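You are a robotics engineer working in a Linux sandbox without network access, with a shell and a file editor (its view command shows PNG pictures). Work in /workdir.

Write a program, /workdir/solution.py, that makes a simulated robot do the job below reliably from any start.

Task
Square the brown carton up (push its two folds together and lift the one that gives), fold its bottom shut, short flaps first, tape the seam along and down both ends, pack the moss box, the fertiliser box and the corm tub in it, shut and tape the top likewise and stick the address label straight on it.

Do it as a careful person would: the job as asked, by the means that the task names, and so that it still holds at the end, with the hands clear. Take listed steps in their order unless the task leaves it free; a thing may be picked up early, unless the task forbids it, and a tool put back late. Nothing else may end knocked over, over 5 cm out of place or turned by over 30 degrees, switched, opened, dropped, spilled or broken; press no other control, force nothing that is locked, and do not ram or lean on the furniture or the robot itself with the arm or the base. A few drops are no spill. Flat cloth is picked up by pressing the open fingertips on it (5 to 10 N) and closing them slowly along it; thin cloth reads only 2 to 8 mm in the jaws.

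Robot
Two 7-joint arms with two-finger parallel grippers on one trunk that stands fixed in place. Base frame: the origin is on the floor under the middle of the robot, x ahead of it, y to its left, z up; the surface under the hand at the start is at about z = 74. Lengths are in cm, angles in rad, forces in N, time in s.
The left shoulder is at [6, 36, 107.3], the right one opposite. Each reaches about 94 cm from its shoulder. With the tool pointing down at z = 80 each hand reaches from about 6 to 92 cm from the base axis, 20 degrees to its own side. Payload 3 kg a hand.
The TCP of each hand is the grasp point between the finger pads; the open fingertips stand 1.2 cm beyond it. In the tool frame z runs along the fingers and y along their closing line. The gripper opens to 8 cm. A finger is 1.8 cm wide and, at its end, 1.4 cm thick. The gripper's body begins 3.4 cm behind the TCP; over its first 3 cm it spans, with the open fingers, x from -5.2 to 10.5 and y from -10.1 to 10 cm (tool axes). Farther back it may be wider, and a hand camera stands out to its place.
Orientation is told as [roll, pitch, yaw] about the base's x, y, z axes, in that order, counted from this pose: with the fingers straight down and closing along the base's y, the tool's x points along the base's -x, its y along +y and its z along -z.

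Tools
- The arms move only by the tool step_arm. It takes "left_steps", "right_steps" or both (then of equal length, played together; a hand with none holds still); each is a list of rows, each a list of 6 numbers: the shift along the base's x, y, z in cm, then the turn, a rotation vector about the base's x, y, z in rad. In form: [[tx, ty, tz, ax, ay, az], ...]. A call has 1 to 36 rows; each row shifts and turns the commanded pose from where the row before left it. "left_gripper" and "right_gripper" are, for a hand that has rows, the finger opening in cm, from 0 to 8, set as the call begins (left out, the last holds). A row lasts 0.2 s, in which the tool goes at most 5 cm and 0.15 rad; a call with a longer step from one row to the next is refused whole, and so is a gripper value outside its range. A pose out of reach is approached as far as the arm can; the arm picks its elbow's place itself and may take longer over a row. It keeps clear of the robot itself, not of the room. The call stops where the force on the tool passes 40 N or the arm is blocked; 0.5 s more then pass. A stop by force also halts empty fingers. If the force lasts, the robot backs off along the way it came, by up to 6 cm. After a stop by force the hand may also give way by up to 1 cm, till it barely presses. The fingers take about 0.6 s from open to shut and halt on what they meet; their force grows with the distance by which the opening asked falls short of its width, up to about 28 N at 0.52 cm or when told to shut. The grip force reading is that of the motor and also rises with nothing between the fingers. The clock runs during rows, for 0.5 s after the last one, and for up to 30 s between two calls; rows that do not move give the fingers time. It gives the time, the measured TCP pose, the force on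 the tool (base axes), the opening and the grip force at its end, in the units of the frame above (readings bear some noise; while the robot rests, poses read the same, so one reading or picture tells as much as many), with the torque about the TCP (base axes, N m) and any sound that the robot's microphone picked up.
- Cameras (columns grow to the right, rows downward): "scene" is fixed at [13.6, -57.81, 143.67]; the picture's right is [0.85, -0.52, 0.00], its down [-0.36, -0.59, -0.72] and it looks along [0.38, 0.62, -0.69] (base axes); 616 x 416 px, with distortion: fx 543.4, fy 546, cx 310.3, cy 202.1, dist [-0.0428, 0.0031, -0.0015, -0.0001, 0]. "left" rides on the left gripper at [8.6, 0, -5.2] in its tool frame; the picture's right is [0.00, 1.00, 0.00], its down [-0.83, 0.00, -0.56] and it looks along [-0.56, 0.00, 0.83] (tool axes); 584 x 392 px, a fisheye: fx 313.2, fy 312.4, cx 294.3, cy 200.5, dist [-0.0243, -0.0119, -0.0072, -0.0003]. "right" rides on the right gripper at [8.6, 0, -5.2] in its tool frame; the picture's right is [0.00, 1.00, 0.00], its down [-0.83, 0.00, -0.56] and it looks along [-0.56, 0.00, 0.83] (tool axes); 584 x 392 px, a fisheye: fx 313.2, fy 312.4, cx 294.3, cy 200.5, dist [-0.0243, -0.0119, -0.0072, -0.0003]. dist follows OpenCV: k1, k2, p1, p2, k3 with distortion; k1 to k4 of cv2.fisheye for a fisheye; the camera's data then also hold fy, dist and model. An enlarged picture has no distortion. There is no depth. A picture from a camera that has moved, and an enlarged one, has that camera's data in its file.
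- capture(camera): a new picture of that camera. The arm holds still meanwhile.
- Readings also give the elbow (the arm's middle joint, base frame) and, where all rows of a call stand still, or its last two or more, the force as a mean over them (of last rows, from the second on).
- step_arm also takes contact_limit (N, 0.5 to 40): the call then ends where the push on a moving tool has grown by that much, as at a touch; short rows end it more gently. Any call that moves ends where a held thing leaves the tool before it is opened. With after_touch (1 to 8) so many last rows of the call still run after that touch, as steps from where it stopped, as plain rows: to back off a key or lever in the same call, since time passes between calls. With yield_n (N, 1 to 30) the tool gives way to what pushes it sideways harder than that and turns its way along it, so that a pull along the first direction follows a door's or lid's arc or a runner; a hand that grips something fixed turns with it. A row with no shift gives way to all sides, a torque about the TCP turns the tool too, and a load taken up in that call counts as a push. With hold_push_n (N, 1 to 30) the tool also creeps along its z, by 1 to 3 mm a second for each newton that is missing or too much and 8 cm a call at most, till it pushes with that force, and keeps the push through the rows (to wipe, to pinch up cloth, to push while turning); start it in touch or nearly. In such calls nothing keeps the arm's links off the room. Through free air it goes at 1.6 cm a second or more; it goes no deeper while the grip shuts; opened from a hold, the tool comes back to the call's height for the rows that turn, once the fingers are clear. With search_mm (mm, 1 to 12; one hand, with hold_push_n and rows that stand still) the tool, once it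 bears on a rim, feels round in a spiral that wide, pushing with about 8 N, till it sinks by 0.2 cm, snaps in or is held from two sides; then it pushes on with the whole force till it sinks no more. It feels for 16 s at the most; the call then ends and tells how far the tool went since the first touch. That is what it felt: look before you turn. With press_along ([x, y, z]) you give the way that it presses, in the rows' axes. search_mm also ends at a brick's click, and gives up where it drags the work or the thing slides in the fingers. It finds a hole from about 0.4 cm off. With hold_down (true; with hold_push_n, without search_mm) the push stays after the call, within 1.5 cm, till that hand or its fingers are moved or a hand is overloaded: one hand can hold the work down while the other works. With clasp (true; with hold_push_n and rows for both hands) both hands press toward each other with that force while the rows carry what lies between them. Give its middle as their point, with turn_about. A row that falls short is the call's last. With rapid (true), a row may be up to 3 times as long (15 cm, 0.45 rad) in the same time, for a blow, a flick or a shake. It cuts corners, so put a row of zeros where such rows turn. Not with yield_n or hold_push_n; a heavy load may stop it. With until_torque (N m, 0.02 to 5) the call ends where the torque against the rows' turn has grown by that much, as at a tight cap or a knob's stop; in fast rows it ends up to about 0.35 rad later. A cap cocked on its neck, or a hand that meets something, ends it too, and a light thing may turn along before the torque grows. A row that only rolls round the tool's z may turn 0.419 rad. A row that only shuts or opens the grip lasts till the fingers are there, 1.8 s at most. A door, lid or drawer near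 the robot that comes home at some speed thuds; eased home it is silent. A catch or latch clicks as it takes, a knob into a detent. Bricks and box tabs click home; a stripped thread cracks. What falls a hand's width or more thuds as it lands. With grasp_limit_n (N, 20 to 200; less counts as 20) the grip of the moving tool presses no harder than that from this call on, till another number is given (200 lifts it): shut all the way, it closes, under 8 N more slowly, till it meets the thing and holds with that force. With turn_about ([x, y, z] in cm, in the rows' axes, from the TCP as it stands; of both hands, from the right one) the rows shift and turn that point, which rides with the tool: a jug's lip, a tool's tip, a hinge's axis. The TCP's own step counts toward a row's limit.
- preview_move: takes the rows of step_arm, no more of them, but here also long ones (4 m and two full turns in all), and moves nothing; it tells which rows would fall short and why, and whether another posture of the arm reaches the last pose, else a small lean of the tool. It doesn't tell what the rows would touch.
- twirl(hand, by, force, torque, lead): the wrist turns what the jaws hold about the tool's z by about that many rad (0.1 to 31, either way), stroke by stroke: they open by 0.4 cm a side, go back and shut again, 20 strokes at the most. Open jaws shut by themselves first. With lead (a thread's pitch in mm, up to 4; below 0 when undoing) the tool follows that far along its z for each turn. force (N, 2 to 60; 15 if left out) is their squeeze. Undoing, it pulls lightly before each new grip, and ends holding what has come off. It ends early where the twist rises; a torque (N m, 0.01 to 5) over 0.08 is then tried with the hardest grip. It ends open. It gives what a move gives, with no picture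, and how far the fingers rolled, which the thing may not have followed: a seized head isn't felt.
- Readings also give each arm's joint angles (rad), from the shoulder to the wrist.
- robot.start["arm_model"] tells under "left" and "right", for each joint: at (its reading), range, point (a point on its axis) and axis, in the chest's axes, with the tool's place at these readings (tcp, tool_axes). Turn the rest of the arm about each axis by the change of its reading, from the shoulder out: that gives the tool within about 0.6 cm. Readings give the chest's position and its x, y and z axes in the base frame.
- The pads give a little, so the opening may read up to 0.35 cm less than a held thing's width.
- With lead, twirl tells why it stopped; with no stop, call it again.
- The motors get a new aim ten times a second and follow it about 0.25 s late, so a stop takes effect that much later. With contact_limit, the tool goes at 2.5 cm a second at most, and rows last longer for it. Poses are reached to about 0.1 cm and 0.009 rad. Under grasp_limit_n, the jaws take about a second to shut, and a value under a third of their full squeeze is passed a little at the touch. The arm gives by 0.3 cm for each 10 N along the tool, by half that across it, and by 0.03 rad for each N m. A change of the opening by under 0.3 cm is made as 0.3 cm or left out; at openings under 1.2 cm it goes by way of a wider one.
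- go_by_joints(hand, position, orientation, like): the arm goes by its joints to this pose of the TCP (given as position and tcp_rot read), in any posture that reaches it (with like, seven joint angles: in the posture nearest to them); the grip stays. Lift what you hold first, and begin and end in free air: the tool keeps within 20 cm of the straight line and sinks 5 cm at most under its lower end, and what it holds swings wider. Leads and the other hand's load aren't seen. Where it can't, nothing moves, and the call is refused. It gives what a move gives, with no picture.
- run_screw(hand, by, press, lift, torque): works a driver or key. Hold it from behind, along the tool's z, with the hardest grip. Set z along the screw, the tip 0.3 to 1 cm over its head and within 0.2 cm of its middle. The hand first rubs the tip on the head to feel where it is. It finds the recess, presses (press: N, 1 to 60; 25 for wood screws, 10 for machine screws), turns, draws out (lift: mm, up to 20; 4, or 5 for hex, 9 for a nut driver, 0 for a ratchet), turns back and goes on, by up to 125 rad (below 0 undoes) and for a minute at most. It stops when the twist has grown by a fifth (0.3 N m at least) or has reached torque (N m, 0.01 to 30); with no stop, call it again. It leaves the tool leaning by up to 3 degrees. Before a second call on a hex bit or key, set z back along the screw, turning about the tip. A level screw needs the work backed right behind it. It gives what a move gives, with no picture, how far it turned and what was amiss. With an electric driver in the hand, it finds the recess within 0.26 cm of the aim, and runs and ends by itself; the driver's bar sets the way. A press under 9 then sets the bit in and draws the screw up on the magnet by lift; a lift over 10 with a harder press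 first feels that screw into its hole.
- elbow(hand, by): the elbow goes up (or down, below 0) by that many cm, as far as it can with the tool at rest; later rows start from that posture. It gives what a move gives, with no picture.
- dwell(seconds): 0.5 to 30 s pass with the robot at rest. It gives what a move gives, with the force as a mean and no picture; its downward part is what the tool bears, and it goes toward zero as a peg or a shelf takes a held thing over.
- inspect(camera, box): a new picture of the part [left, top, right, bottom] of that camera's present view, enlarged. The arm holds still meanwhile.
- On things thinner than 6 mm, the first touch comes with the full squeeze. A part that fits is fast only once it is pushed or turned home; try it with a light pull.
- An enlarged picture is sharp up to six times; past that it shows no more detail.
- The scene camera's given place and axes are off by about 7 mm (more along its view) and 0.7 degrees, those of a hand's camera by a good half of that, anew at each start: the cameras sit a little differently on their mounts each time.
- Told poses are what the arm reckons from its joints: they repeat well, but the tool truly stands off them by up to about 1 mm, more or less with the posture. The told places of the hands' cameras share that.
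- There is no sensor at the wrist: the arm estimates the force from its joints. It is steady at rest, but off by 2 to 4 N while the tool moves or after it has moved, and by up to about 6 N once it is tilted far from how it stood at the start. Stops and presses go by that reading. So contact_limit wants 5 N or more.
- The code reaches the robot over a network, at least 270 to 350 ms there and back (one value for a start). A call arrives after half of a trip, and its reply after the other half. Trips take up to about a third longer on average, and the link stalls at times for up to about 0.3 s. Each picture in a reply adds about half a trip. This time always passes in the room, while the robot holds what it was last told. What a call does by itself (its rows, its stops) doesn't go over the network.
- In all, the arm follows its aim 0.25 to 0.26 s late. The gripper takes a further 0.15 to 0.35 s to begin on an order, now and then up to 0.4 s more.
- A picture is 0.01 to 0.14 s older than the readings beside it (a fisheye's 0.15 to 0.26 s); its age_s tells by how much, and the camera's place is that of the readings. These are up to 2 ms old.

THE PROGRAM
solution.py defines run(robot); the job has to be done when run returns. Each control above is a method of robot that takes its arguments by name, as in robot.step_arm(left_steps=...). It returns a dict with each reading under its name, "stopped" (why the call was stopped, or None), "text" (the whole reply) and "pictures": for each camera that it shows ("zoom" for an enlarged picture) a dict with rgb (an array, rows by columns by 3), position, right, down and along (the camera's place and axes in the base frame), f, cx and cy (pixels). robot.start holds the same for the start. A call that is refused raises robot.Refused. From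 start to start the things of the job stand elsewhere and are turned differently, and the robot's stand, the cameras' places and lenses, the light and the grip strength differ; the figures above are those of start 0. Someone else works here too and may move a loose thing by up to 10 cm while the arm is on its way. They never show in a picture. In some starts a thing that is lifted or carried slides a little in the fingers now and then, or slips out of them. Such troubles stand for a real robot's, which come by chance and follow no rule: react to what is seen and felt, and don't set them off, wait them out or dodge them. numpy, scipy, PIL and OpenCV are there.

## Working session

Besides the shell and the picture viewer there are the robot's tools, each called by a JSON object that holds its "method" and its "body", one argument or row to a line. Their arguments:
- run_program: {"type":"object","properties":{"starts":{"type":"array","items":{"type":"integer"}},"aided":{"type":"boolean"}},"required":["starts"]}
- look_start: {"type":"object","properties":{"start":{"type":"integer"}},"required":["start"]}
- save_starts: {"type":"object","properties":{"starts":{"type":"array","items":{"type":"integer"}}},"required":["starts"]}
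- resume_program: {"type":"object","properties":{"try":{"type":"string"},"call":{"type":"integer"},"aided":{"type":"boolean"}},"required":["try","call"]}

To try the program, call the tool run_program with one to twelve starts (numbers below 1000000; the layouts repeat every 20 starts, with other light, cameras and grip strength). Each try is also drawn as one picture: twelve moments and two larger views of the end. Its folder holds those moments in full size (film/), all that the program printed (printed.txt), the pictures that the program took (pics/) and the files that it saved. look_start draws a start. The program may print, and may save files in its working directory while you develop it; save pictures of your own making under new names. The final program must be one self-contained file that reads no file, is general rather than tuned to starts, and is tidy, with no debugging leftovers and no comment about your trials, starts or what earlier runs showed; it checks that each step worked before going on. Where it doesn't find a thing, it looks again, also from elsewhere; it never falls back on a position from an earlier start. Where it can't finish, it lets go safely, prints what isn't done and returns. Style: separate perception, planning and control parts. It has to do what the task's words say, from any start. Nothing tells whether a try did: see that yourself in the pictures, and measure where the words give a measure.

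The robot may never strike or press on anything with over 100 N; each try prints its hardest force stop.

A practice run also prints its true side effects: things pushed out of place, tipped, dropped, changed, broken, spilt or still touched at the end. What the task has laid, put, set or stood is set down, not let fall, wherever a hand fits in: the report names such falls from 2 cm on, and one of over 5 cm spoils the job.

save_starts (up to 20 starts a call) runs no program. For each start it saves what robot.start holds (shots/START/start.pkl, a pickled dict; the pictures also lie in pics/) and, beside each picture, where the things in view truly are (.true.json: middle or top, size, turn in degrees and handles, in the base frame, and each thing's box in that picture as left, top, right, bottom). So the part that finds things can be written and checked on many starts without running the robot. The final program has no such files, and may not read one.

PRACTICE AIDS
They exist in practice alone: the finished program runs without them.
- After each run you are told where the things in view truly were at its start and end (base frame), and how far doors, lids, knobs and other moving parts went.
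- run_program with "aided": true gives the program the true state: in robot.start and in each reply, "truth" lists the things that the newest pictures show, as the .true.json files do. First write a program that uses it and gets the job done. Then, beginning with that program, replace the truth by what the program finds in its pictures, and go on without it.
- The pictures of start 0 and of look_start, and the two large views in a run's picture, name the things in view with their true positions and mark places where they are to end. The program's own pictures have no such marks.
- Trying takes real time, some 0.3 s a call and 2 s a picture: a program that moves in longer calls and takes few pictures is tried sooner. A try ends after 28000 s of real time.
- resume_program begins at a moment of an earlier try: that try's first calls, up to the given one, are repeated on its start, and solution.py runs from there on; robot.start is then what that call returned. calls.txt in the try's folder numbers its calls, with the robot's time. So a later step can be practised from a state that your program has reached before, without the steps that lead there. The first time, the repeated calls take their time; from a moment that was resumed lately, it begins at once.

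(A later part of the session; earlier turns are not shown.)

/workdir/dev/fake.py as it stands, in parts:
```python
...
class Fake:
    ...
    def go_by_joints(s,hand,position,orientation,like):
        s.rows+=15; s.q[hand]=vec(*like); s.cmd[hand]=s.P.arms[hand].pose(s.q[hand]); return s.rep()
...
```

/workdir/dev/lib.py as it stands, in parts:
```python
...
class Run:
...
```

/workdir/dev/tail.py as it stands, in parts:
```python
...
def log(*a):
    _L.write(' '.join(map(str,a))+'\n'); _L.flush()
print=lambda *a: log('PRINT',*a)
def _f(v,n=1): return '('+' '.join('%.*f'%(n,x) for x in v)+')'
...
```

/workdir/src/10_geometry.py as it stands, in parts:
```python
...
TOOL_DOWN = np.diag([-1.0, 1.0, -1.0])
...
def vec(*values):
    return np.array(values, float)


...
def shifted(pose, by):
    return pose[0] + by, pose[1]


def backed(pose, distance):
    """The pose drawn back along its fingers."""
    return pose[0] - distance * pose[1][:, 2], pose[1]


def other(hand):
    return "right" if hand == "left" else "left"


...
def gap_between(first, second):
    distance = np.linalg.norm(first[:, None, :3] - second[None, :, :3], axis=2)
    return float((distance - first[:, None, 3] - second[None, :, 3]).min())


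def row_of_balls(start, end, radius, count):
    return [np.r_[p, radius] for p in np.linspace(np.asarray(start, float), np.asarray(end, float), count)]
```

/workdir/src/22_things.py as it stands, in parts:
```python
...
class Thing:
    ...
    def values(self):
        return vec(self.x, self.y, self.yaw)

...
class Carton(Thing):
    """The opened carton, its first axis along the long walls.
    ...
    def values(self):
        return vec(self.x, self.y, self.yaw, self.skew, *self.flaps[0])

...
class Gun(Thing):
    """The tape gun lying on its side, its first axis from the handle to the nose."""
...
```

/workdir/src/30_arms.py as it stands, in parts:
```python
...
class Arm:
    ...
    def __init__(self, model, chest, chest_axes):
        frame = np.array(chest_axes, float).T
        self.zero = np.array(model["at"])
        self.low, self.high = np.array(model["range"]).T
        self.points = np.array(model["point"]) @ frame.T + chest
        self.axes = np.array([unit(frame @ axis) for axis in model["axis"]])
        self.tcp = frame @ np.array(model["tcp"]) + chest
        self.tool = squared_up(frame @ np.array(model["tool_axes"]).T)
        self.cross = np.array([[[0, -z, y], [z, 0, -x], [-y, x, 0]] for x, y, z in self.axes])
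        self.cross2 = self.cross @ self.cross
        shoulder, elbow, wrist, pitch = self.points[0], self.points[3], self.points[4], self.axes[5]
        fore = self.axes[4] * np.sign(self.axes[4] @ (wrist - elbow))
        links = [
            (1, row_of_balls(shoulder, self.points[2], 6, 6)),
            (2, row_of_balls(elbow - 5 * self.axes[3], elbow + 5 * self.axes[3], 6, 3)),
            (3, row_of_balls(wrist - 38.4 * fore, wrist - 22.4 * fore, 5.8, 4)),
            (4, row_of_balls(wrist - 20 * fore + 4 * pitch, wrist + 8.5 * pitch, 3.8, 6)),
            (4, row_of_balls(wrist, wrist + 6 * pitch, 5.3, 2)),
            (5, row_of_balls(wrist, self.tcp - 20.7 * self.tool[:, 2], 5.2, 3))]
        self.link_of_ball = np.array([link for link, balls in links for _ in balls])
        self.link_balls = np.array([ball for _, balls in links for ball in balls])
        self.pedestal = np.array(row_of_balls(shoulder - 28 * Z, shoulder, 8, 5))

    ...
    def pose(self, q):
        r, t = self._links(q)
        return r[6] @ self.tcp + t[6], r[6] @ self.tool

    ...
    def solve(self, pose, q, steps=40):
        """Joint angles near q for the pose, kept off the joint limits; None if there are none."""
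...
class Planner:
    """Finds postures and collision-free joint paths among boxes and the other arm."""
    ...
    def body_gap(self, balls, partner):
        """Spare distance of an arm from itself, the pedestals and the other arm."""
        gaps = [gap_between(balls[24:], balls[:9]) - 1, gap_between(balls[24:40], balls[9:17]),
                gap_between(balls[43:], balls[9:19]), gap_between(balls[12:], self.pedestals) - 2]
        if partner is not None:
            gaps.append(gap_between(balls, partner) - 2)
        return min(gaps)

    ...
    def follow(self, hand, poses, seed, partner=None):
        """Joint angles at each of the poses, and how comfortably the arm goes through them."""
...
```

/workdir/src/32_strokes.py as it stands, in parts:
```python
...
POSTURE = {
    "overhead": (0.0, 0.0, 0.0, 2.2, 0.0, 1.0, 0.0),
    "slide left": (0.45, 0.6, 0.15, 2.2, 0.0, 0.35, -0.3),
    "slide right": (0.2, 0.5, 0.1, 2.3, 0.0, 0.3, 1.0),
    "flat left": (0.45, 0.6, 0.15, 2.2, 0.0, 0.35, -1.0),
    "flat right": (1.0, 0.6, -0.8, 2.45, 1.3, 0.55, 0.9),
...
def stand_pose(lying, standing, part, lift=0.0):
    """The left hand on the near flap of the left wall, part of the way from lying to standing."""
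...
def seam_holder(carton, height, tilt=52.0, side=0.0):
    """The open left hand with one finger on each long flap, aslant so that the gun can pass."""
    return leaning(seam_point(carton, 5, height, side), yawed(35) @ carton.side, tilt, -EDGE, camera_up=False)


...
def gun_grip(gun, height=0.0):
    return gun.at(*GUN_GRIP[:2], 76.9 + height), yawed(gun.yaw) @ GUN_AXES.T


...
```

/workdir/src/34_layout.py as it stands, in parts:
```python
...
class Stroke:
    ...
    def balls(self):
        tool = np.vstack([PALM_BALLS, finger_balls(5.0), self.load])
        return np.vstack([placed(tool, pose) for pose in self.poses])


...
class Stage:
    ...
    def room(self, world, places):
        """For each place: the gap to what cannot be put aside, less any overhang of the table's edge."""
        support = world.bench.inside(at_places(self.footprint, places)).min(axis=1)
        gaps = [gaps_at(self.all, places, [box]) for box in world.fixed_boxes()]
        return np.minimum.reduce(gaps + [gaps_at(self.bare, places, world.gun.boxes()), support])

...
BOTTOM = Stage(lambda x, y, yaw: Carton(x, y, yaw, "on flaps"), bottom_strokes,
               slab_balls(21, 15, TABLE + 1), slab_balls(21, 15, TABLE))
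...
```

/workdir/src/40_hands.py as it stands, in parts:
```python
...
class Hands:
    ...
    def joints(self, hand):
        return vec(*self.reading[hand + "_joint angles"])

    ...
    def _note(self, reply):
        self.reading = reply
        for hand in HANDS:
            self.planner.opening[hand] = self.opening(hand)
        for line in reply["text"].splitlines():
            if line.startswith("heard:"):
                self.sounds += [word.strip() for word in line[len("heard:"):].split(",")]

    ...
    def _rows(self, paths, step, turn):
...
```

View /tmp/a.png

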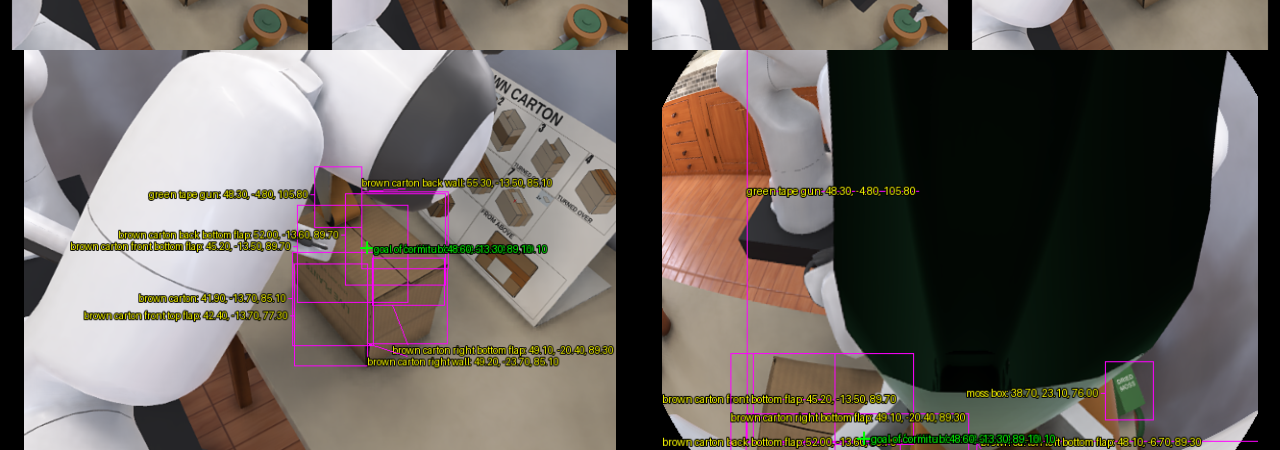

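```bash
cd /workdir; grep -c REFUSED runs/0[5-7]*/log.txt | grep -v ":0" | tr '\n' ' '; echo; grep -B1 -A2 REFUSED runs/07[0-3]*/log.txt | cut -c6-200 | grep -v FIT | head -30; grep "go_b" runs/073_start5/log.txt | tail -9 | cut -c1-150;  grep "go_b" runs/073_start1/log.txt | tail -4 | cut -c1-150; cat dev/lib.py | head -50; cat dev/fake.py | head -70
```

```text
runs/066_start16/log.txt:1 runs/067_start16/log.txt:1 runs/071_start16/log.txt:1 runs/073_start1/log.txt:1 runs/073_start2/log.txt:1 runs/073_start5/log.txt:2 
071_start16/log.txt-  #123 step end_tape:435 L(40.2 -7.3 96.5) F(-1 -2 0) o8.00 M(0.43 0.05 0.00)
071_start16/log.txt:  REFUSED go_by_joints it found no way there; nothing moved
071_start16/log.txt-  #124 step travel:26 L(30.3 17.6 90.4) F(-2 -1 0) o8.00 M(0.21 0.07 -0.26)
071_start16/log.txt-  #125 go_b travel:26 L(26.2 62.4 91.0) F(1 1 -0) o8.00 q(1.2 0.5 -1.9 2.7 0.2 0.9 1.8) M(-0.12 0.10 0.06)

073_start1/log.txt-STEP 3 stand it bottom up call 88 t=188
073_start1/log.txt:  REFUSED go_by_joints it found no way there; nothing moved
073_start1/log.txt-  #89 step travel:26 L(35.7 -16.4 95.6) F(1 -2 0) o2.99
073_start1/log.txt-TROUBLE 3 the left hand fell short of its aim

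073_start2/log.txt-  #166 step take_gun:377 R(40.3 -43.4 85.8) F(-0 0 -6) o2.18
073_start2/log.txt:  REFUSED go_by_joints it found no way there; nothing moved
073_start2/log.txt-  #167 step travel:26 R(60.5 -38.5 140.7) F(0 -1 -5) o2.18
073_start2/log.txt-  #168 go_b travel:26 R(52.0 -54.4 112.0) F(1 -0 -5) o2.18 q(-0.2 -0.3 -0.2 2.4 -0.1 0.8 -0.1)

073_start5/log.txt-  #147 go_b travel:26 L(30.0 -11.3 90.3) F(4 1 1) o5.02 q(1.8 0.4 -0.4 2.3 -1.3 1.1 0.3)
073_start5/log.txt:  REFUSED go_by_joints it found no way there; nothing moved
073_start5/log.txt-  #148 step travel:26 L(34.1 -12.3 102.4) F(4 2 0) o5.02
073_start5/log.txt-  #149 go_b travel:26 L(38.3 -4.8 103.3) F(2 2 1) o5.02 q(2.6 1.0 -1.6 2.3 0.1 0.9 1.5)

073_start5/log.txt-  #162 go_b travel:26 R(49.6 -42.5 99.0) F(-1 1 -0) o5.06 q(0.1 -0.3 -0.3 2.8 0.5 0.4 -1.0)
073_start5/log.txt:  REFUSED go_by_joints it found no way there; nothing moved
073_start5/log.txt-  #163 step travel:26 R(45.8 -38.1 86.0) F(-1 0 1) o5.06
073_start5/log.txt-  #164 capt take_gun:362 
  #147 go_b travel:26 L(30.0 -11.3 90.3) F(4 1 1) o5.02 q(1.8 0.4 -0.4 2.3 -1.3 1.1 0.3)
  REFUSED go_by_joints it found no way there; nothing moved
  #149 go_b travel:26 L(38.3 -4.8 103.3) F(2 2 1) o5.02 q(2.6 1.0 -1.6 2.3 0.1 0.9 1.5)
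  #154 go_b tape:445 R(48.6 -20.1 108.0) F(0 3 2) o5.06 q(0.3 -0.3 0.0 2.4 0.0 1.1 -1.2)
  #156 go_b tape:445 R(56.5 -17.4 107.8) F(-1 0 -0) o5.06 q(0.4 -0.0 -0.0 2.1 0.0 1.1 -2.0)
  #158 go_b park:34 R(38.0 -42.2 112.0) F(0 1 2) o5.06 q(-0.1 -0.7 -0.1 2.6 -0.1 1.3 -0.1)
  #160 go_b take_gun:356 R(42.8 -39.1 97.7) F(2 0 1) o5.06 q(-0.0 -0.3 -0.0 2.7 -0.1 0.9 -0.5)
  #162 go_b travel:26 R(49.6 -42.5 99.0) F(-1 1 -0) o5.06 q(0.1 -0.3 -0.3 2.8 0.5 0.4 -1.0)
  REFUSED go_by_joints it found no way there; nothing moved
  #84 go_b views_round:50 R(49.5 -41.2 107.6) F(0 1 -1) o3.01 q(0.1 -0.3 -0.1 2.4 -0.1 1.1 -1.7)
  #86 go_b views_round:50 R(38.8 -36.4 107.5) F(0 1 -0) o3.01 q(0.0 -0.7 -0.0 2.7 -0.0 1.2 -0.6)
  #88 go_b park:34 R(38.0 -62.4 111.9) F(0 2 -1) o3.01 q(-0.3 -0.5 -0.3 2.4 -0.2 1.2 -0.6)
  REFUSED go_by_joints it found no way there; nothing moved
import pickle,sys,time,glob,os,json
for f in sorted(glob.glob('/workdir/src/*.py')): exec(compile(open(f).read(),f,'exec'))
np.set_printoptions(precision=2,suppress=True,linewidth=200)
def survey(s):
    shots,T=pickle.load(open(f'/workdir/runs/059_start{s}/survey.pkl','rb')); return [Shot(**x) for x in shots],T
SS=[0,1,2,8,13,14,17,19]
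def tile(ims,cols,sc=1,out='/tmp/a.png'):
    ims=[cv2.resize(i if i.ndim==3 else np.dstack([i]*3),None,fx=sc,fy=sc,interpolation=cv2.INTER_AREA) for i in ims]
    h=max(i.shape[0] for i in ims); w=max(i.shape[1] for i in ims)
    ims=[np.pad(i,((0,h-i.shape[0]),(0,w-i.shape[1]),(0,0))) for i in ims]
    while len(ims)%cols: ims.append(ims[0]*0)
    cv2.imwrite(out,np.vstack([np.hstack(ims[i:i+cols]) for i in range(0,len(ims),cols)])[:,:,::-1])
def sviews(s):
    shots,T=survey(s)
    if not os.path.exists(f'/tmp/mm{s}.pkl'): pickle.dump(find_mounts(shots),open(f'/tmp/mm{s}.pkl','wb'))
    m=pickle.load(open(f'/tmp/mm{s}.pkl','rb')); tt={h:table_tints([x for x in shots if x.hand==h]) for h in HANDS}
    return [View(x,m[x.hand],tt[x.hand]) for x in shots],T
def err(th,c,yaw,per=180):
    if th is None: return '      NONE      '
    d=vec(th.x,th.y,0)-c; e=heading(yaw); return '%5.2f %5.2f %4.1f'%(d@e,d@across(e),wrap(th.yaw-yaw,per))
def start(s): return pickle.load(open(f'/workdir/shots/{s}/start.pkl','rb'))
def why(P,hand,poses,seed,partner):
    arm=P.arms[hand]; q=vec(*seed)
    for pose in poses:
        q=arm.solve(pose,q)
        if q is None: print('   none'); return
        b=P.balls(hand,q)
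        def am(a,c,o1=0,o2=0):
            d=np.linalg.norm(a[:,None,:3]-c[None,:,:3],axis=2)-a[:,None,3]-c[None,:,3]; i,j=np.unravel_index(d.argmin(),d.shape); return '%.1f(%d,%d)'%(d.min(),i+o1,j+o2)
        print('   ',q,'room %.2f'%arm.room(q),am(b[24:],b[:9],24),am(b[24:40],b[9:17],24,9),am(b[43:],b[9:19],43,9),am(b[12:],P.pedestals,12),'arms',am(b,partner) if partner is not None else '')
def whyg(P,g):
    partner=None
    for s in g:
        P.load[s.hand]=s.load; P.opening[s.hand]=5; print(s.posture)
        why(P,s.hand,s.poses,POSTURE[s.posture],partner)
        q,m=P.follow(s.hand,s.poses,vec(*POSTURE[s.posture]),partner)
        partner=None if q is None else P.balls(s.hand,q[0])
class Run:
    def __init__(s,name):
        s.d=d='/workdir/runs/'+name; D=pickle.load(open(d+'/data.pkl','rb')); s.fits=D['fits']; s.mounts,s.tables=D['eyes']; s.shots={x['n']:x for x in D['shots']}
    def view(s,n):
        x=s.shots[n]; pic=dict(x['picture'],rgb=np.ascontiguousarray(cv2.imread(s.d+'/s%d.png'%n)[:,:,::-1]))
        sh=Shot(x['hand'],pic,x['tool'],x['opening'],x['partner']); sh.truth=x['truth']; return View(sh,s.mounts[sh.hand],s.tables[sh.hand])
def overlay(v,things=(),colour=None):
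    im=v.shot.picture['rgb'].copy()
    if colour: im=np.dstack([((v.evidence(colour)+1)*127).astype(np.uint8)]*3)
    im[v.free==0]//=2
    for th,c in zip(things,((255,0,0),(0,255,0),(0,0,255))):
        for S in th.solids():
            S2=np.vstack([S]+[(S+x)/2 for x in S]); cv2.polylines(im,[cv2.convexHull(v.shot.pixels((S2-v.place)@v.axes).astype(np.int32))],True,c)
# kinematic dry run: python3 dev/fake.py starts...
exec(open('/workdir/dev/lib.py').read())
import multiprocessing as mp, traceback
def world_of(s):
    f=f'/tmp/w{s}.pkl'
    if not os.path.exists(f): pickle.dump(find_world(sviews(s)[0]),open(f,'wb'))
    return pickle.load(open(f,'rb'))
class Fake:
    class Refused(Exception): pass
    def __init__(s,st):
        s.start=st; s.P=Planner(st); s.q={h:vec(*st[h+'_joint angles']) for h in HANDS}; s.op={h:8. for h in HANDS}; s.n=0; s.rows=0
        s.cmd={h:s.P.arms[h].pose(s.q[h]) for h in HANDS}; s.out=[]; s.sq=False; s.worst={}
    def rep(s,stopped=None):
        r=dict(stopped=stopped,text='heard: snap, rip',t=0); s.n+=1
        for h in HANDS:
            p,R=s.cmd[h]; r.update({h+'_position':p.copy(),h+'_tcp_rot':Rotation.from_matrix(R@TOOL_DOWN.T).as_euler('xyz'),h+'_joint angles':s.q[h],h+'_ft_force':[0,-8 if h=='right' and s.sq else 8 if s.sq else 0,0],h+'_opening':s.op[h],h+'_moment':[0,0,0]})
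        return r
    def where(s):
        fr=sys._getframe(1)
        while type(fr.f_locals.get('self')).__name__!='Job' or fr.f_code.co_name in('travel','travel_both','park','roll'): fr=fr.f_back
        return fr
    def check(s,hs):
        fr=s.where(); P=s.job.planner; W=s.job.world
        B={h:P.balls(h,s.q[h]) for h in HANDS}; g={'arms':gap_between(B['left'],B['right'])}
        for h in hs:
            g['room'+h[0]]=10*P.arms[h].room(s.q[h]); g['self'+h[0]]=P.body_gap(B[h],None)+1
            if W: g['fixed'+h[0]]=float(gap_to_boxes(B[h],W.fixed_boxes()+(W.gun.boxes() if W.gun and 'gun' not in fr.f_code.co_name else [])))+0.5
        if g['arms']<1.5:
            a,c=B['left'],B['right']; d=np.linalg.norm(a[:,None,:3]-c[None,:,:3],axis=2)-a[:,None,3]-c[None,:,3]; s.pair=np.unravel_index(d.argmin(),d.shape); g['arms%d-%d'%tuple(x//4*4 for x in s.pair)]=g.pop('arms')
        for k,v in g.items():
            key=(fr.f_code.co_name,k)
            if v<s.worst.get(key,(1.5,))[0]: s.worst[key]=(v,fr.f_lineno)
    def step_arm(s,**k):
        hs=[h for h in HANDS if h+'_steps' in k]; fr=s.where(); name=fr.f_code.co_name
        s.sq=name=='square'; rows=len(k[hs[0]+'_steps']); s.rows+=rows+4; stop=None
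        if name=='square' and k.get('contact_limit')==6: rows=1; stop='touch'
        for h in hs:
            if h+'_gripper' in k:
                s.op[h]=k[h+'_gripper']
                if s.op[h]==0: s.op[h]=fr.f_locals['grip'].width if name=='take' else 2.2 if h=='right' else 0.3
                s.job.planner.opening[h]=s.op[h]
        for i in range(rows):
            for h in hs:
                r=vec(*k[h+'_steps'][i]); p,R=s.cmd[h]; s.cmd[h]=p+r[:3],Rotation.from_rotvec(r[3:]).as_matrix()@R
                if i%3==0 or i==rows-1:
                    q=s.P.arms[h].solve(s.cmd[h],s.q[h],12)
                    if q is None: s.worst[name,'IK'+h[0]]=(-9,fr.f_lineno)
                    else: s.q[h]=q
            if i%3==0 or i==rows-1: s.check(hs)
        return s.rep(stop)
    def go_by_joints(s,hand,position,orientation,like):
        s.rows+=15; s.q[hand]=vec(*like); s.cmd[hand]=s.P.arms[hand].pose(s.q[hand]); return s.rep()
    def dwell(s,seconds): s.rows+=5*seconds; return s.rep()
    def capture(s,camera): s.n+=1; return dict(pictures={camera:None})
class FV:
    def hide(s,b): pass
Eyes._view=lambda s,shot:FV()
find_mounts=lambda s:None; table_tints=lambda s:None
_fw=find_world
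def draw(s,W,job):
    im=np.full((330,500,3),255,np.uint8); px=lambda p:np.c_[(35-p[:,1])*5,(88-p[:,0])*5].astype(np.int32)
    cv2.polylines(im,[px(W.bench.outline)],True,(0,0,0))
    def bx(b,c): cv2.polylines(im,[cv2.convexHull(px(b.corners()[b.corners()[:,2]<b.corners()[:,2].min()+.1]))],True,c)
    for b in W.boxes(): bx(b,(150,150,150))
    for b in job.world.carton.boxes(): bx(b,(0,0,255))
    for st,c in((BOTTOM,(255,0,0)),(TOP,(0,160,0)),(TURNING,(0,160,255))): bx(job.places[st].boxes()[0],c)
    for a in job.world.goods.values(): bx(a.boxes()[0],(255,0,255))
    cv2.putText(im,str(s),(5,20),0,.6,(0,0,0)); cv2.imwrite('/tmp/lay%d.png'%s,im)
def dry(s):
    global untaped_parts,find_world,fit_outline,find_gun,coloured_share
```

```bash
cd /workdir; cat > /tmp/e2.py <<'EOF'
def exp(job):
    hands=job.hands; P=job.planner; lying=job.world.carton; standing=job.places[BOTTOM]
    goal=replace(standing,yaw=standing.yaw-lying.skew); grip=stand_pose(lying,goal,0)
    turning=[stand_pose(lying,goal,k/9,min(3,k)) for k in range(1,10)]
    poses=[shifted(backed(grip,6),8*Z),grip,*turning[2::3]]
    start=hands.joints('left'); part=hands.balls('right'); arm=P.arms['left']
    way=P.way('left',start,poses,[vec(*POSTURE['stand up']),start],part)
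    log('start',_f(start,2),'right',_f(hands.joints('right'),2))
    def info(q):
        b=P.balls('left',q); return '%s tcp%s self%.1f arms%.1f room%.2f'%(_f(q,2),_f(arm.pose(q)[0]),P.body_gap(b,None),gap_between(b,hands.balls('right')),arm.room(q))
    for q in way: log('way',info(q))
    q=way[0]
    def tryq(q):
        position,axes=arm.pose(q); angles=Rotation.from_matrix(axes@TOOL_DOWN.T).as_euler('xyz')
        try: hands._note(hands.robot.go_by_joints(hand='left',position=position.tolist(),orientation=angles.tolist(),like=q.tolist())); hands.aim['left']=hands.pose('left'); return True
        except hands.robot.Refused: return False
    for b in np.linspace(start,q,7)[1:]:
        log('try',info(b)); tryq(b)
    rows=hands._rows({'left':poses[:2]},40,3)['left']
    log(hands.robot.preview_move(left_steps=rows)['text'][:900])
EOF
sed -i 's/txt=.. if name==.capture. else/txt="" if name in("capture","preview_move") else/' dev/tail.py; EXP=/tmp/e2.py ./build 3 073_start1 3
```

```text
smoke ok
call 88
```

{"method": "resume_program", "body": {
  "try": "073_start1",
  "call": 88
}}

```text
start 1: the program ran to its end; ended at 196 s after 7 calls; force stops 0; side effects: none; picture: runs/074_start1/film.png
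truly, at the start (base frame, cm): brown carton middle [61.1, -18.2, 74.2], turned -107.0 degrees; moss box middle [57.4, -1.3, 76.0], turned -88.0 degrees; brown carton inside top [57.3, -17.0, 80.8], turned -107.0 degrees; fertiliser box middle [59.2, 9.7, 75.5], turned 144.0 degrees; corm tub middle [46.7, -4.6, 76.6], turned -18.0 degrees; address label middle [70.0, 8.5, 81.5], turned -92.0 degrees; brown carton back bottom flap middle [49.7, -28.2, 75.0], turned to 0.0 degrees (shut 90.0, open 0.0); brown carton back wall middle [57.2, -30.6, 75.0], turned to 178.0 degrees (shut 90.0, open 0.0); label feeder middle [74.0, 8.4, 77.7], turned -92.0 degrees; brown carton front bottom flap middle [53.5, -15.8, 74.2], turned to 0.0 degrees (shut 90.0, open 0.0); brown carton back top flap middle [64.7, -32.9, 75.0], turned to 0.0 degrees (shut 90.0, open 0.0); brown carton left bottom flap middle [55.0, -12.6, 74.8], turned to 0.0 degrees (shut 90.0, open 0.0); brown carton left wall middle [62.1, -14.8, 74.8], turned to 2.0 degrees (shut 90.0, open 0.0); brown carton front top flap middle [68.6, -20.5, 74.2], turned to 0.0 degrees (shut 90.0, open 0.0); green tape gun middle [60.5, -52.8, 76.9], turned -8.0 degrees; brown carton left top flap middle [69.3, -17.0, 74.8], turned to 0.0 degrees (shut 90.0, open 0.0)
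truly, at the end (base frame, cm): brown carton middle [48.2, -29.1, 74.2], turned -90.0 degrees; moss box middle [57.4, -1.3, 76.0], turned -88.0 degrees; fertiliser box middle [59.2, 9.7, 75.5], turned 144.0 degrees; corm tub middle [47.0, 9.6, 76.6], turned -18.0 degrees; address label middle [70.0, 8.5, 81.5], turned -92.0 degrees; brown carton left bottom flap middle [40.7, -19.5, 80.9], turned to 0.0 degrees (shut 90.0, open 0.0); brown carton back bottom flap middle [40.4, -30.2, 87.5], turned to 0.0 degrees (shut 90.0, open 0.0); brown carton left wall middle [48.2, -19.5, 80.9], turned to 85.1 degrees (shut 90.0, open 0.0); brown carton back wall middle [48.2, -30.2, 87.5], turned to 94.9 degrees (shut 90.0, open 0.0); brown carton left top flap middle [55.7, -19.4, 80.9], turned to 0.0 degrees (shut 90.0, open 0.0); brown carton back top flap middle [56.1, -30.1, 87.5], turned to 0.0 degrees (shut 90.0, open 0.0); brown carton front bottom flap middle [40.3, -29.1, 74.2], turned to 0.1 degrees (shut 90.0, open 0.0); brown carton right bottom flap middle [40.8, -39.9, 80.8], turned to 0.0 degrees (shut 90.0, open 0.0); brown carton right wall middle [48.3, -39.8, 80.8], turned to 85.1 degrees (shut 90.0, open 0.0); brown carton front top flap middle [56.1, -29.1, 74.2], turned to 0.2 degrees (shut 90.0, open 0.0); brown carton right top flap middle [55.8, -39.8, 80.8], turned to -0.0 degrees (shut 90.0, open 0.0)
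truly, parts that move: brown carton back bottom flap turns from 90 (shut) to 0 (open) degrees: 0 at the start, 0 to 0 on the way, 0 at the end; brown carton back wall turns from 90 (shut) to 0 (open) degrees: 178 at the start, 45.1 to 178 on the way, 94.9 at the end; brown carton front bottom flap turns from 90 (shut) to 0 (open) degrees: 0 at the start, 0 to 0.1 on the way, 0.1 at the end; brown carton back top flap turns from 90 (shut) to 0 (open) degrees: 0 at the start, 0 to 0 on the way, 0 at the end; brown carton left bottom flap turns from 90 (shut) to 0 (open) degrees: 0 at the start, 0 to 0 on the way, 0 at the end; brown carton left wall turns from 90 (shut) to 0 (open) degrees: 2 at the start, 2 to 134.9 on the way, 85.1 at the end; brown carton front top flap turns from 90 (shut) to 0 (open) degrees: 0 at the start, 0 to 0.2 on the way, 0.2 at the end; brown carton left top flap turns from 90 (shut) to 0 (open) degrees: 0 at the start, 0 to 0 on the way, 0 at the end
```

```bash
cd /workdir; cut -c1-260 runs/074_start1/log.txt
```

```text
start (0.34 -0.34 0.41 2.27 0.14 1.19 0.68) right (-0.30 -0.47 -0.34 2.39 -0.16 1.21 -0.55)
way (0.80 0.46 0.58 2.04 -1.54 1.22 -0.80) tcp(33.4 -19.7 93.9) self3.8 arms7.8 room1.00
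try (0.42 -0.21 0.44 2.23 -0.14 1.19 0.43) tcp(38.7 2.2 108.5) self12.5 arms33.3 room0.80
  #89 go_b  L(38.7 2.2 108.5) F(0 -2 0) o2.99 q(0.4 -0.2 0.5 2.2 -0.1 1.2 0.4)
try (0.49 -0.07 0.47 2.20 -0.42 1.20 0.18) tcp(39.3 -0.0 105.4) self11.5 arms30.3 room0.84
  #90 go_b  L(39.3 -0.1 105.4) F(1 -2 1) o2.99 q(0.4 -0.1 0.6 2.2 -0.4 1.2 0.2)
try (0.57 0.06 0.50 2.16 -0.70 1.20 -0.06) tcp(39.6 -3.5 102.6) self10.3 arms25.2 room0.88
  #91 go_b  L(39.6 -3.6 102.5) F(0 -3 0) o2.99 q(0.5 0.1 0.6 2.2 -0.7 1.2 -0.1)
try (0.65 0.19 0.53 2.12 -0.98 1.21 -0.31) tcp(39.0 -8.2 99.8) self9.4 arms18.3 room0.92
  #92 go_b  L(39.0 -8.1 99.9) F(2 -1 0) o2.99 q(0.6 0.2 0.5 2.1 -1.0 1.2 -0.3)
try (0.72 0.33 0.55 2.08 -1.26 1.22 -0.56) tcp(37.1 -13.7 96.9) self8.0 arms12.0 room0.96
  #93 go_b  L(37.1 -13.7 96.9) F(0 -1 -0) o2.99 q(0.7 0.3 0.5 2.1 -1.3 1.2 -0.6)
try (0.80 0.46 0.58 2.04 -1.54 1.22 -0.80) tcp(33.4 -19.7 93.9) self3.8 arms7.8 room1.00
  REFUSED go_by_joints it found no way there; nothing moved
  #94 prev  
left hand would fall short: row 1, 2 (row 1: the arm would meet the other arm; short by 4.4 cm and 0.297 rad; another posture of the arm reaches the last pose)
END
```

```bash
cd /workdir; cat > /tmp/t5.py <<'EOF'
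exec(open('/workdir/dev/lib.py').read())
import re
out=[]
for f in sorted(glob.glob('/workdir/runs/0[6-7]*/log.txt')):
    s=int(f.split('start')[1].split('/')[0])
    P=Planner(start(s%20))
    for l in open(f):
        m=re.search(r'#(\d+) go_b (\S*) ([LR])\((.*?)\).* q\((.*?)\)',l)
        if not m: continue
        h='left' if m[3]=='L' else 'right'; q=vec(*map(float,m[5].split())); p=vec(*map(float,m[4].split()))
        arm=P.arms[h]; q2=arm.solve((p,arm.pose(q)[1]),q,6)
        if q2 is not None: q=q2
        b=P.balls(h,q); ped=P.arms[other(h)].pedestal
        d=np.linalg.norm(b[:,None,:3]-ped[None,:,:3],axis=2)-b[:,None,3]-ped[None,:,3]; i,j=np.unravel_index(d.argmin(),d.shape)
        out.append((d.min(),i,j,f[14:26],m[1],m[2],h,b[i,:3]))
out.sort(key=lambda x:x[0])
for o in out[:14]: print('%.1f'%o[0],*o[1:])
P=Planner(start(1))
for q in ((0.80,0.46,0.58,2.04,-1.54,1.22,-0.80),(0.72,0.33,0.55,2.08,-1.26,1.22,-0.56)):
    b=P.balls('left',vec(*q)); 
    for ped in (P.arms['right'].pedestal,P.balls('right',vec(-0.30,-0.47,-0.34,2.39,-0.16,1.21,-0.55))):
        d=np.linalg.norm(b[:,None,:3]-ped[None,:,:3],axis=2)-b[:,None,3]-ped[None,:,3]; i,j=np.unravel_index(d.argmin(),d.shape); print(d.min(),i,j,b[i],ped[j])
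print(P.arms['right'].points)
EOF
python3 /tmp/t5.py
```

```text
6.8 40 3 073_start3/l 143 travel:26 left [ 16.29 -19.35  99.72]
7.4 23 4 073_start3/l 88 travel:26 left [ 13.17 -16.9  104.8 ]
7.9 40 3 064_start16/ 182 travel:25 left [ 18.57 -19.69 102.56]
8.0 40 3 066_start16/ 162 travel:25 left [ 18.67 -19.69 102.76]
8.3 40 3 065_start16/ 190 travel:25 left [ 17.68 -18.52 101.67]
8.9 40 4 073_start3/l 144 travel:26 left [ 24.31 -25.91 113.15]
8.9 40 4 063_start16/ 130 travel:1691<fold_long_flaps:1994 left [ 24.29 -24.45 104.99]
9.1 40 4 073_start3/l 127 travel:26 left [ 17.88 -17.63 105.97]
9.2 40 4 074_start1/l 93  left [ 19.86 -19.01 108.97]
9.3 23 3 073_start5/l 147 travel:26 left [ 11.04 -14.17  98.09]
10.0 40 4 073_start0/l 133 travel:26 left [ 22.58 -20.25 107.01]
10.2 40 4 065_start16/ 116 travel:25 left [ 18.55 -16.69 107.35]
10.2 40 4 066_start16/ 116 travel:25 left [ 18.55 -16.69 107.35]
10.4 40 3 070_start16/ 127 travel:26 left [ 19.93 -17.47 101.14]
5.860380743439862 40 4 [ 14.78 -19.72 104.69   4.8 ] [  6.02 -35.99 107.31   8.  ]
7.860380743439858 40 0 [ 14.78 -19.72 104.69   4.8 ] [  6.02 -35.99 107.31   6.  ]
10.375229279125364 40 4 [ 20.65 -18.15 109.56   4.8 ] [  6.02 -35.99 107.31   8.  ]
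12.375229279125364 40 0 [ 20.65 -18.15 109.56   4.8 ] [  6.02 -35.99 107.31   6.  ]
[[  6.02 -35.99 107.31]
 [  6.02 -35.99 107.31]
 [ -4.95 -36.47 136.94]
 [  2.73 -35.46 139.8 ]
 [ 37.78 -31.68 122.48]
 [ 37.78 -31.68 122.48]
 [ 46.54 -30.82 111.79]]
```

```bash
cd /workdir; cat > /tmp/t5.py <<'EOF'
exec(open('/workdir/dev/lib.py').read())
R=Run('073_start5'); x=R.shots[164]; P=Planner(start(5)); arm=P.arms['right']; part=x['partner']
q=vec(0.1,-0.3,-0.3,2.8,0.5,0.4,-1.0)
for dz in (0,-4,-7.7):
    q=arm.solve(shifted(x['tool'],dz*Z),q); b=P.balls('right',q)
    d=np.linalg.norm(b[:,None,:3]-part[None,:,:3],axis=2)-b[:,None,3]-part[None,:,3]; i,j=np.unravel_index(d.argmin(),d.shape); print(q,d.min(),i,j,b[i],part[j])
print(part[[8,9,12,13,18,19,20,21,22,23,40,41,42]])
print(b[[8,9,12,13,18,19,20,21,22,23,40,41,42]])
EOF
python3 /tmp/t5.py; grep -A3 "lean_holder" runs/073_start5/log.txt | head -3 | cut -c1-150; python3 -c "
from PIL import Image
im=Image.open('runs/073_start5/film.png'); w,h=im.size
im.crop((0,600,w,h)).save('/tmp/a.png')"
```

```text
[ 0.3   0.04 -0.16  2.82  0.94 -0.03 -0.85] 3.960534907317034 18 41 [ 39.56 -26.05 105.81   3.8 ] [ 46.46 -15.9  108.49   4.8 ]
[ 0.17  0.24  0.01  2.59  1.85 -0.05 -1.72] 3.3722441704756023 20 33 [ 46.19 -30.13 103.83   5.3 ] [ 51.87 -21.    99.04   3.1 ]
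[ 0.33  0.37 -0.18  2.49  2.19  0.03 -2.07] 4.1418931513300095 20 33 [ 48.46 -32.94 100.81   5.3 ] [ 51.87 -21.    99.04   3.1 ]
[[ 13.56  12.84 129.61   6.  ]
 [ 10.85   3.96 132.25   5.8 ]
 [ 22.52  -2.27 123.26   5.8 ]
 [ 26.56  -0.01 122.65   3.8 ]
 [ 43.72  -4.2  112.25   3.8 ]
 [ 38.87 -11.   110.66   5.3 ]
 [ 42.29  -6.2  111.78   5.3 ]
 [ 38.87 -11.   110.66   5.2 ]
 [ 42.39 -13.6  111.04   5.2 ]
 [ 45.92 -16.21 111.42   5.2 ]
 [ 45.74 -16.31 112.4    4.8 ]
 [ 46.46 -15.9  108.49   4.8 ]
 [ 47.18 -15.5  104.57   4.8 ]]
[[ 23.73 -26.23 133.41   6.  ]
 [ 32.34 -29.71 136.03   5.8 ]
 [ 36.9  -29.97 120.69   5.8 ]
 [ 41.03 -31.74 119.45   3.8 ]
 [ 50.61 -34.02 101.47   3.8 ]
 [ 43.28 -30.35  99.22   5.3 ]
 [ 48.46 -32.94 100.81   5.3 ]
 [ 43.28 -30.35  99.22   5.2 ]
 [ 41.48 -34.32  98.62   5.2 ]
 [ 39.67 -38.28  98.02   5.2 ]
 [ 39.37 -38.31  98.97   4.8 ]
 [ 40.56 -38.27  95.15   4.8 ]
 [ 41.75 -38.22  91.33   4.8 ]]
  #159 step lean_holder:351 L(49.6 -14.1 91.2) F(-1 2 21) o7.97
  #160 go_b take_gun:356 R(42.8 -39.1 97.7) F(2 0 1) o5.06 q(-0.0 -0.3 -0.0 2.7 -0.1 0.9 -0.5)
  #161 capt take_gun:356 
```

View /tmp/a.png

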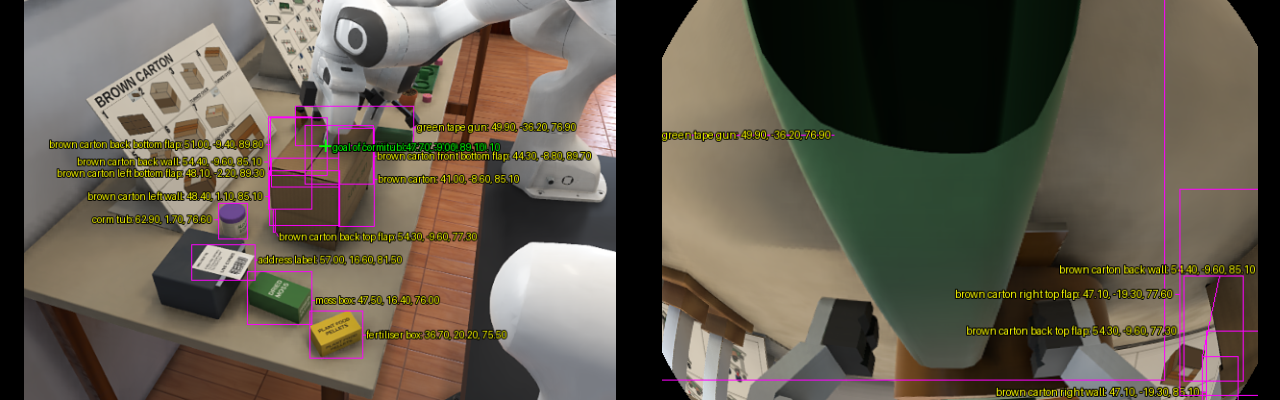

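```bash
cd /workdir; python3 - <<'EOF'
import re
p='src/30_arms.py'; s=open(p).read()
s=s.replace("""            (1, row_of_balls(shoulder, self.points[2], 6, 6)),
""","""            (0, row_of_balls(shoulder - 7 * self.axes[1], shoulder + 7 * self.axes[1], 7.5, 2)),
            (1, row_of_balls(shoulder, self.points[2], 6, 5)[1:]),
""")
open(p,'w').write(s)
EOF
cat > /tmp/t5.py <<'EOF'
exec(open('/workdir/dev/lib.py').read())
P=Planner(start(5)); rng=np.random.default_rng(0); arm=P.arms['right']
print(np.c_[arm.low,arm.high].T)
cases=[(Gun(gx,gy,ga),Carton(49,gy+27,-91,'on flaps')) for gx,gy,ga in((50,-36,3),(45,-43,-15),(45,-38,15),(55,-42,0),(64,-38,10),(60,-53,-8),(46,-52,10))]
def ev(seed,verbose=False):
    out=[]
    for gun,c in cases:
        ql,_=P.follow('left',[seam_holder(c,0,t) for t in(52,32,12)],vec(*POSTURE['hold shut'])); part=P.balls('left',ql[-1])
        tr,m=P.follow('right',[gun_grip(gun,h) for h in(9,4,0)],vec(*seed))
        if tr is None: out.append(-9); continue
        g=min(gap_between(P.balls('right',q),part) for q in tr); g2=min(gap_between(P.balls('right',q)[:24],part) for q in tr)
        out.append(min(m,g2-2))
        if verbose: print('  ',tr[0],tr[-1],'m%.1f g%.1f arm%.1f'%(m,g,g2))
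    return out
for seed in [POSTURE['overhead'],(-0.8,0.7,0.9,2.3,-0.7,0.9,0.5),(-0.5,0.5,0.5,2.4,-1.0,0.5,1.0),(-1.2,1.0,1.3,2.4,-1.2,1.2,0.5),(1.0,0.6,-0.8,2.45,1.3,0.55,-1.0)]:
    print(seed); ev(seed,True)
EOF
OMP_NUM_THREADS=1 python3 /tmp/t5.py
```

```text
[[-2.86 -1.73 -2.86  0.1  -2.86 -0.58 -3.65]
 [ 2.86  1.73  2.86  3.04  2.86  3.12  2.08]]
(0.0, 0.0, 0.0, 2.2, 0.0, 1.0, 0.0)
   [ 0.22  0.04 -0.08  2.83  0.88 -0.03 -0.8 ] [ 0.35  0.42 -0.2   2.47  2.23  0.06 -2.1 ] m1.5 g4.0 arm4.0
   [ 0.93 -0.15 -0.99  2.98  0.59 -0.05 -0.92] [ 2.19 -0.53 -2.31  2.88  0.57 -0.45 -1.07] m-0.3 g4.3 arm4.3
   [-0.26  0.13  0.17  2.7   0.47  0.02 -0.57] [-0.51  0.49  0.44  2.6   0.68 -0.26 -0.83] m2.8 g0.5 arm0.5
   [-0.16  0.3   0.1   2.43  0.29  0.14 -0.52] [-0.22  0.56  0.18  2.36  0.34 -0.05 -0.61] m5.3 g1.2 arm1.2Traceback (most recent call last):
  File "/tmp/t5.py", line 16, in <module>
    print(seed); ev(seed,True)
                 ~~^^^^^^^^^^^
  File "/tmp/t5.py", line 8, in ev
    ql,_=P.follow('left',[seam_holder(c,0,t) for t in(52,32,12)],vec(*POSTURE['hold shut'])); part=P.balls('left',ql[-1])
                                                                                                                  ~~^^^^
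TypeError: 'NoneType' object is not subscriptable
```

```bash
cd /workdir; sed -i "s/for t in(52,32,12)\],vec(\*POSTURE\['hold shut'\])); part/for t in(52,42,32,22,12)],vec(*POSTURE['hold shut'])); part/" /tmp/t5.py; OMP_NUM_THREADS=1 python3 /tmp/t5.py 2>&1 | tail -42
```

```text
[[-2.86 -1.73 -2.86  0.1  -2.86 -0.58 -3.65]
 [ 2.86  1.73  2.86  3.04  2.86  3.12  2.08]]
(0.0, 0.0, 0.0, 2.2, 0.0, 1.0, 0.0)
   [ 0.22  0.04 -0.08  2.83  0.88 -0.03 -0.8 ] [ 0.35  0.42 -0.2   2.47  2.23  0.06 -2.1 ] m1.5 g4.0 arm4.0
   [ 0.93 -0.15 -0.99  2.98  0.59 -0.05 -0.92] [ 2.19 -0.53 -2.31  2.88  0.57 -0.45 -1.07] m-0.3 g4.3 arm4.3
   [-0.26  0.13  0.17  2.7   0.47  0.02 -0.57] [-0.51  0.49  0.44  2.6   0.68 -0.26 -0.83] m2.8 g0.5 arm0.5
   [-0.16  0.3   0.1   2.43  0.29  0.14 -0.52] [-0.22  0.56  0.18  2.36  0.34 -0.05 -0.61] m5.3 g1.2 arm1.2
Traceback (most recent call last):
  File "/tmp/t5.py", line 16, in <module>
    print(seed); ev(seed,True)
                 ~~^^^^^^^^^^^
  File "/tmp/t5.py", line 8, in ev
    ql,_=P.follow('left',[seam_holder(c,0,t) for t in(52,42,32,22,12)],vec(*POSTURE['hold shut'])); part=P.balls('left',ql[-1])
                                                                                                                        ~~^^^^
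TypeError: 'NoneType' object is not subscriptable
```

```bash
cd /workdir; cat > /tmp/t5.py <<'EOF'
exec(open('/workdir/dev/lib.py').read())
P=Planner(start(5)); rng=np.random.default_rng(0); arm=P.arms['right']
cases=[(Gun(gx,gy,ga),Carton(49,gy+25,-91,'on flaps')) for gx,gy,ga in((50,-38,3),(45,-43,-15),(45,-38,15),(55,-42,0),(64,-40,10),(60,-53,-8),(46,-52,10))]
for gun,c in cases:
    ql,_=P.follow('left',[seam_holder(c,0,t) for t in(52,42,32,22,12)],vec(*POSTURE['hold shut']))
    if ql is None: print('none'); continue
    part=P.balls('left',ql[-1]); res=[]
    for k in range(120):
        seed=np.r_[rng.uniform(-2,2),rng.uniform(-.5,1.2),rng.uniform(-2,2),2.4,rng.uniform(-2.5,2.5),rng.uniform(0,1.2),rng.uniform(-3,2)]
        tr,m=P.follow('right',[gun_grip(gun,h) for h in(9,4,0)],seed)
        if tr is None or m<1: continue
        res.append((min(gap_between(P.balls('right',q)[:24],part) for q in tr),min(gap_between(P.balls('right',q),part) for q in tr),m,tr[0],tr[-1]))
    res.sort(key=lambda r:-r[0]); print(gun.values())
    for r in res[:1]+res[len(res)//4:len(res)//4+1]: print('   arm%.1f all%.1f m%.1f'%r[:3],r[3],r[4])
EOF
OMP_NUM_THREADS=1 python3 /tmp/t5.py 2>&1 | tail -42
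```

```text
[ 50. -38.   3.]
   arm9.3 all4.6 m2.3 [ 1.58 -0.22 -1.95  2.76 -1.23  0.08  0.76] [ 1.81 -0.68 -2.25  2.57 -1.99  0.36  1.29]
   arm9.3 all4.6 m2.6 [-1.9   1.1   1.46  2.73 -1.72  0.89  0.87] [-1.69  1.1   1.13  2.63 -2.01  0.77  1.03]
[ 45. -43. -15.]
   arm7.4 all2.5 m1.1 [ 0.99 -0.24 -1.52  2.86 -1.52  0.15  1.2 ] [ 1.48 -0.73 -2.1   2.72 -2.11  0.53  1.52]
   arm-0.8 all-0.8 m3.2 [-0.83  0.12  0.84  2.62  2.32 -0.22 -2.1 ] [ 0.63  0.43 -0.57  2.61  2.34  0.16 -1.94]
[ 45. -38.  15.]
   arm12.1 all6.3 m1.1 [-2.12  1.19  1.46  2.86 -1.72  0.91  0.54] [-1.88  1.13  1.11  2.74 -2.04  0.75  0.72]
   arm12.1 all6.3 m1.2 [-2.02  0.48  1.47  2.85 -1.45  0.25  0.55] [-1.54  0.72  0.94  2.67 -2.06  0.35  1.01]
[ 55. -42.   0.]
   arm8.6 all4.1 m1.7 [-1.87  1.51  1.47  2.59 -1.83  1.24  0.76] [-1.72  1.32  1.19  2.5  -1.97  0.94  0.88]
   arm5.3 all4.1 m2.8 [-0.8   0.15  0.54  2.72 -0.27  0.01  0.  ] [-0.22  0.46 -0.08  2.62 -0.48 -0.25  0.21]
[ 64. -40.  10.]
   arm8.9 all4.8 m5.9 [ 1.98 -0.54 -2.23  2.34 -1.    0.32  0.38] [ 1.98 -0.89 -2.28  2.2  -1.54  0.43  0.71]
   arm6.1 all4.8 m2.3 [ 2.38 -0.37 -2.58  2.41 -0.43  0.16 -0.02] [ 2.05 -0.84 -2.35  2.2  -1.49  0.36  0.7 ]
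none
none
```

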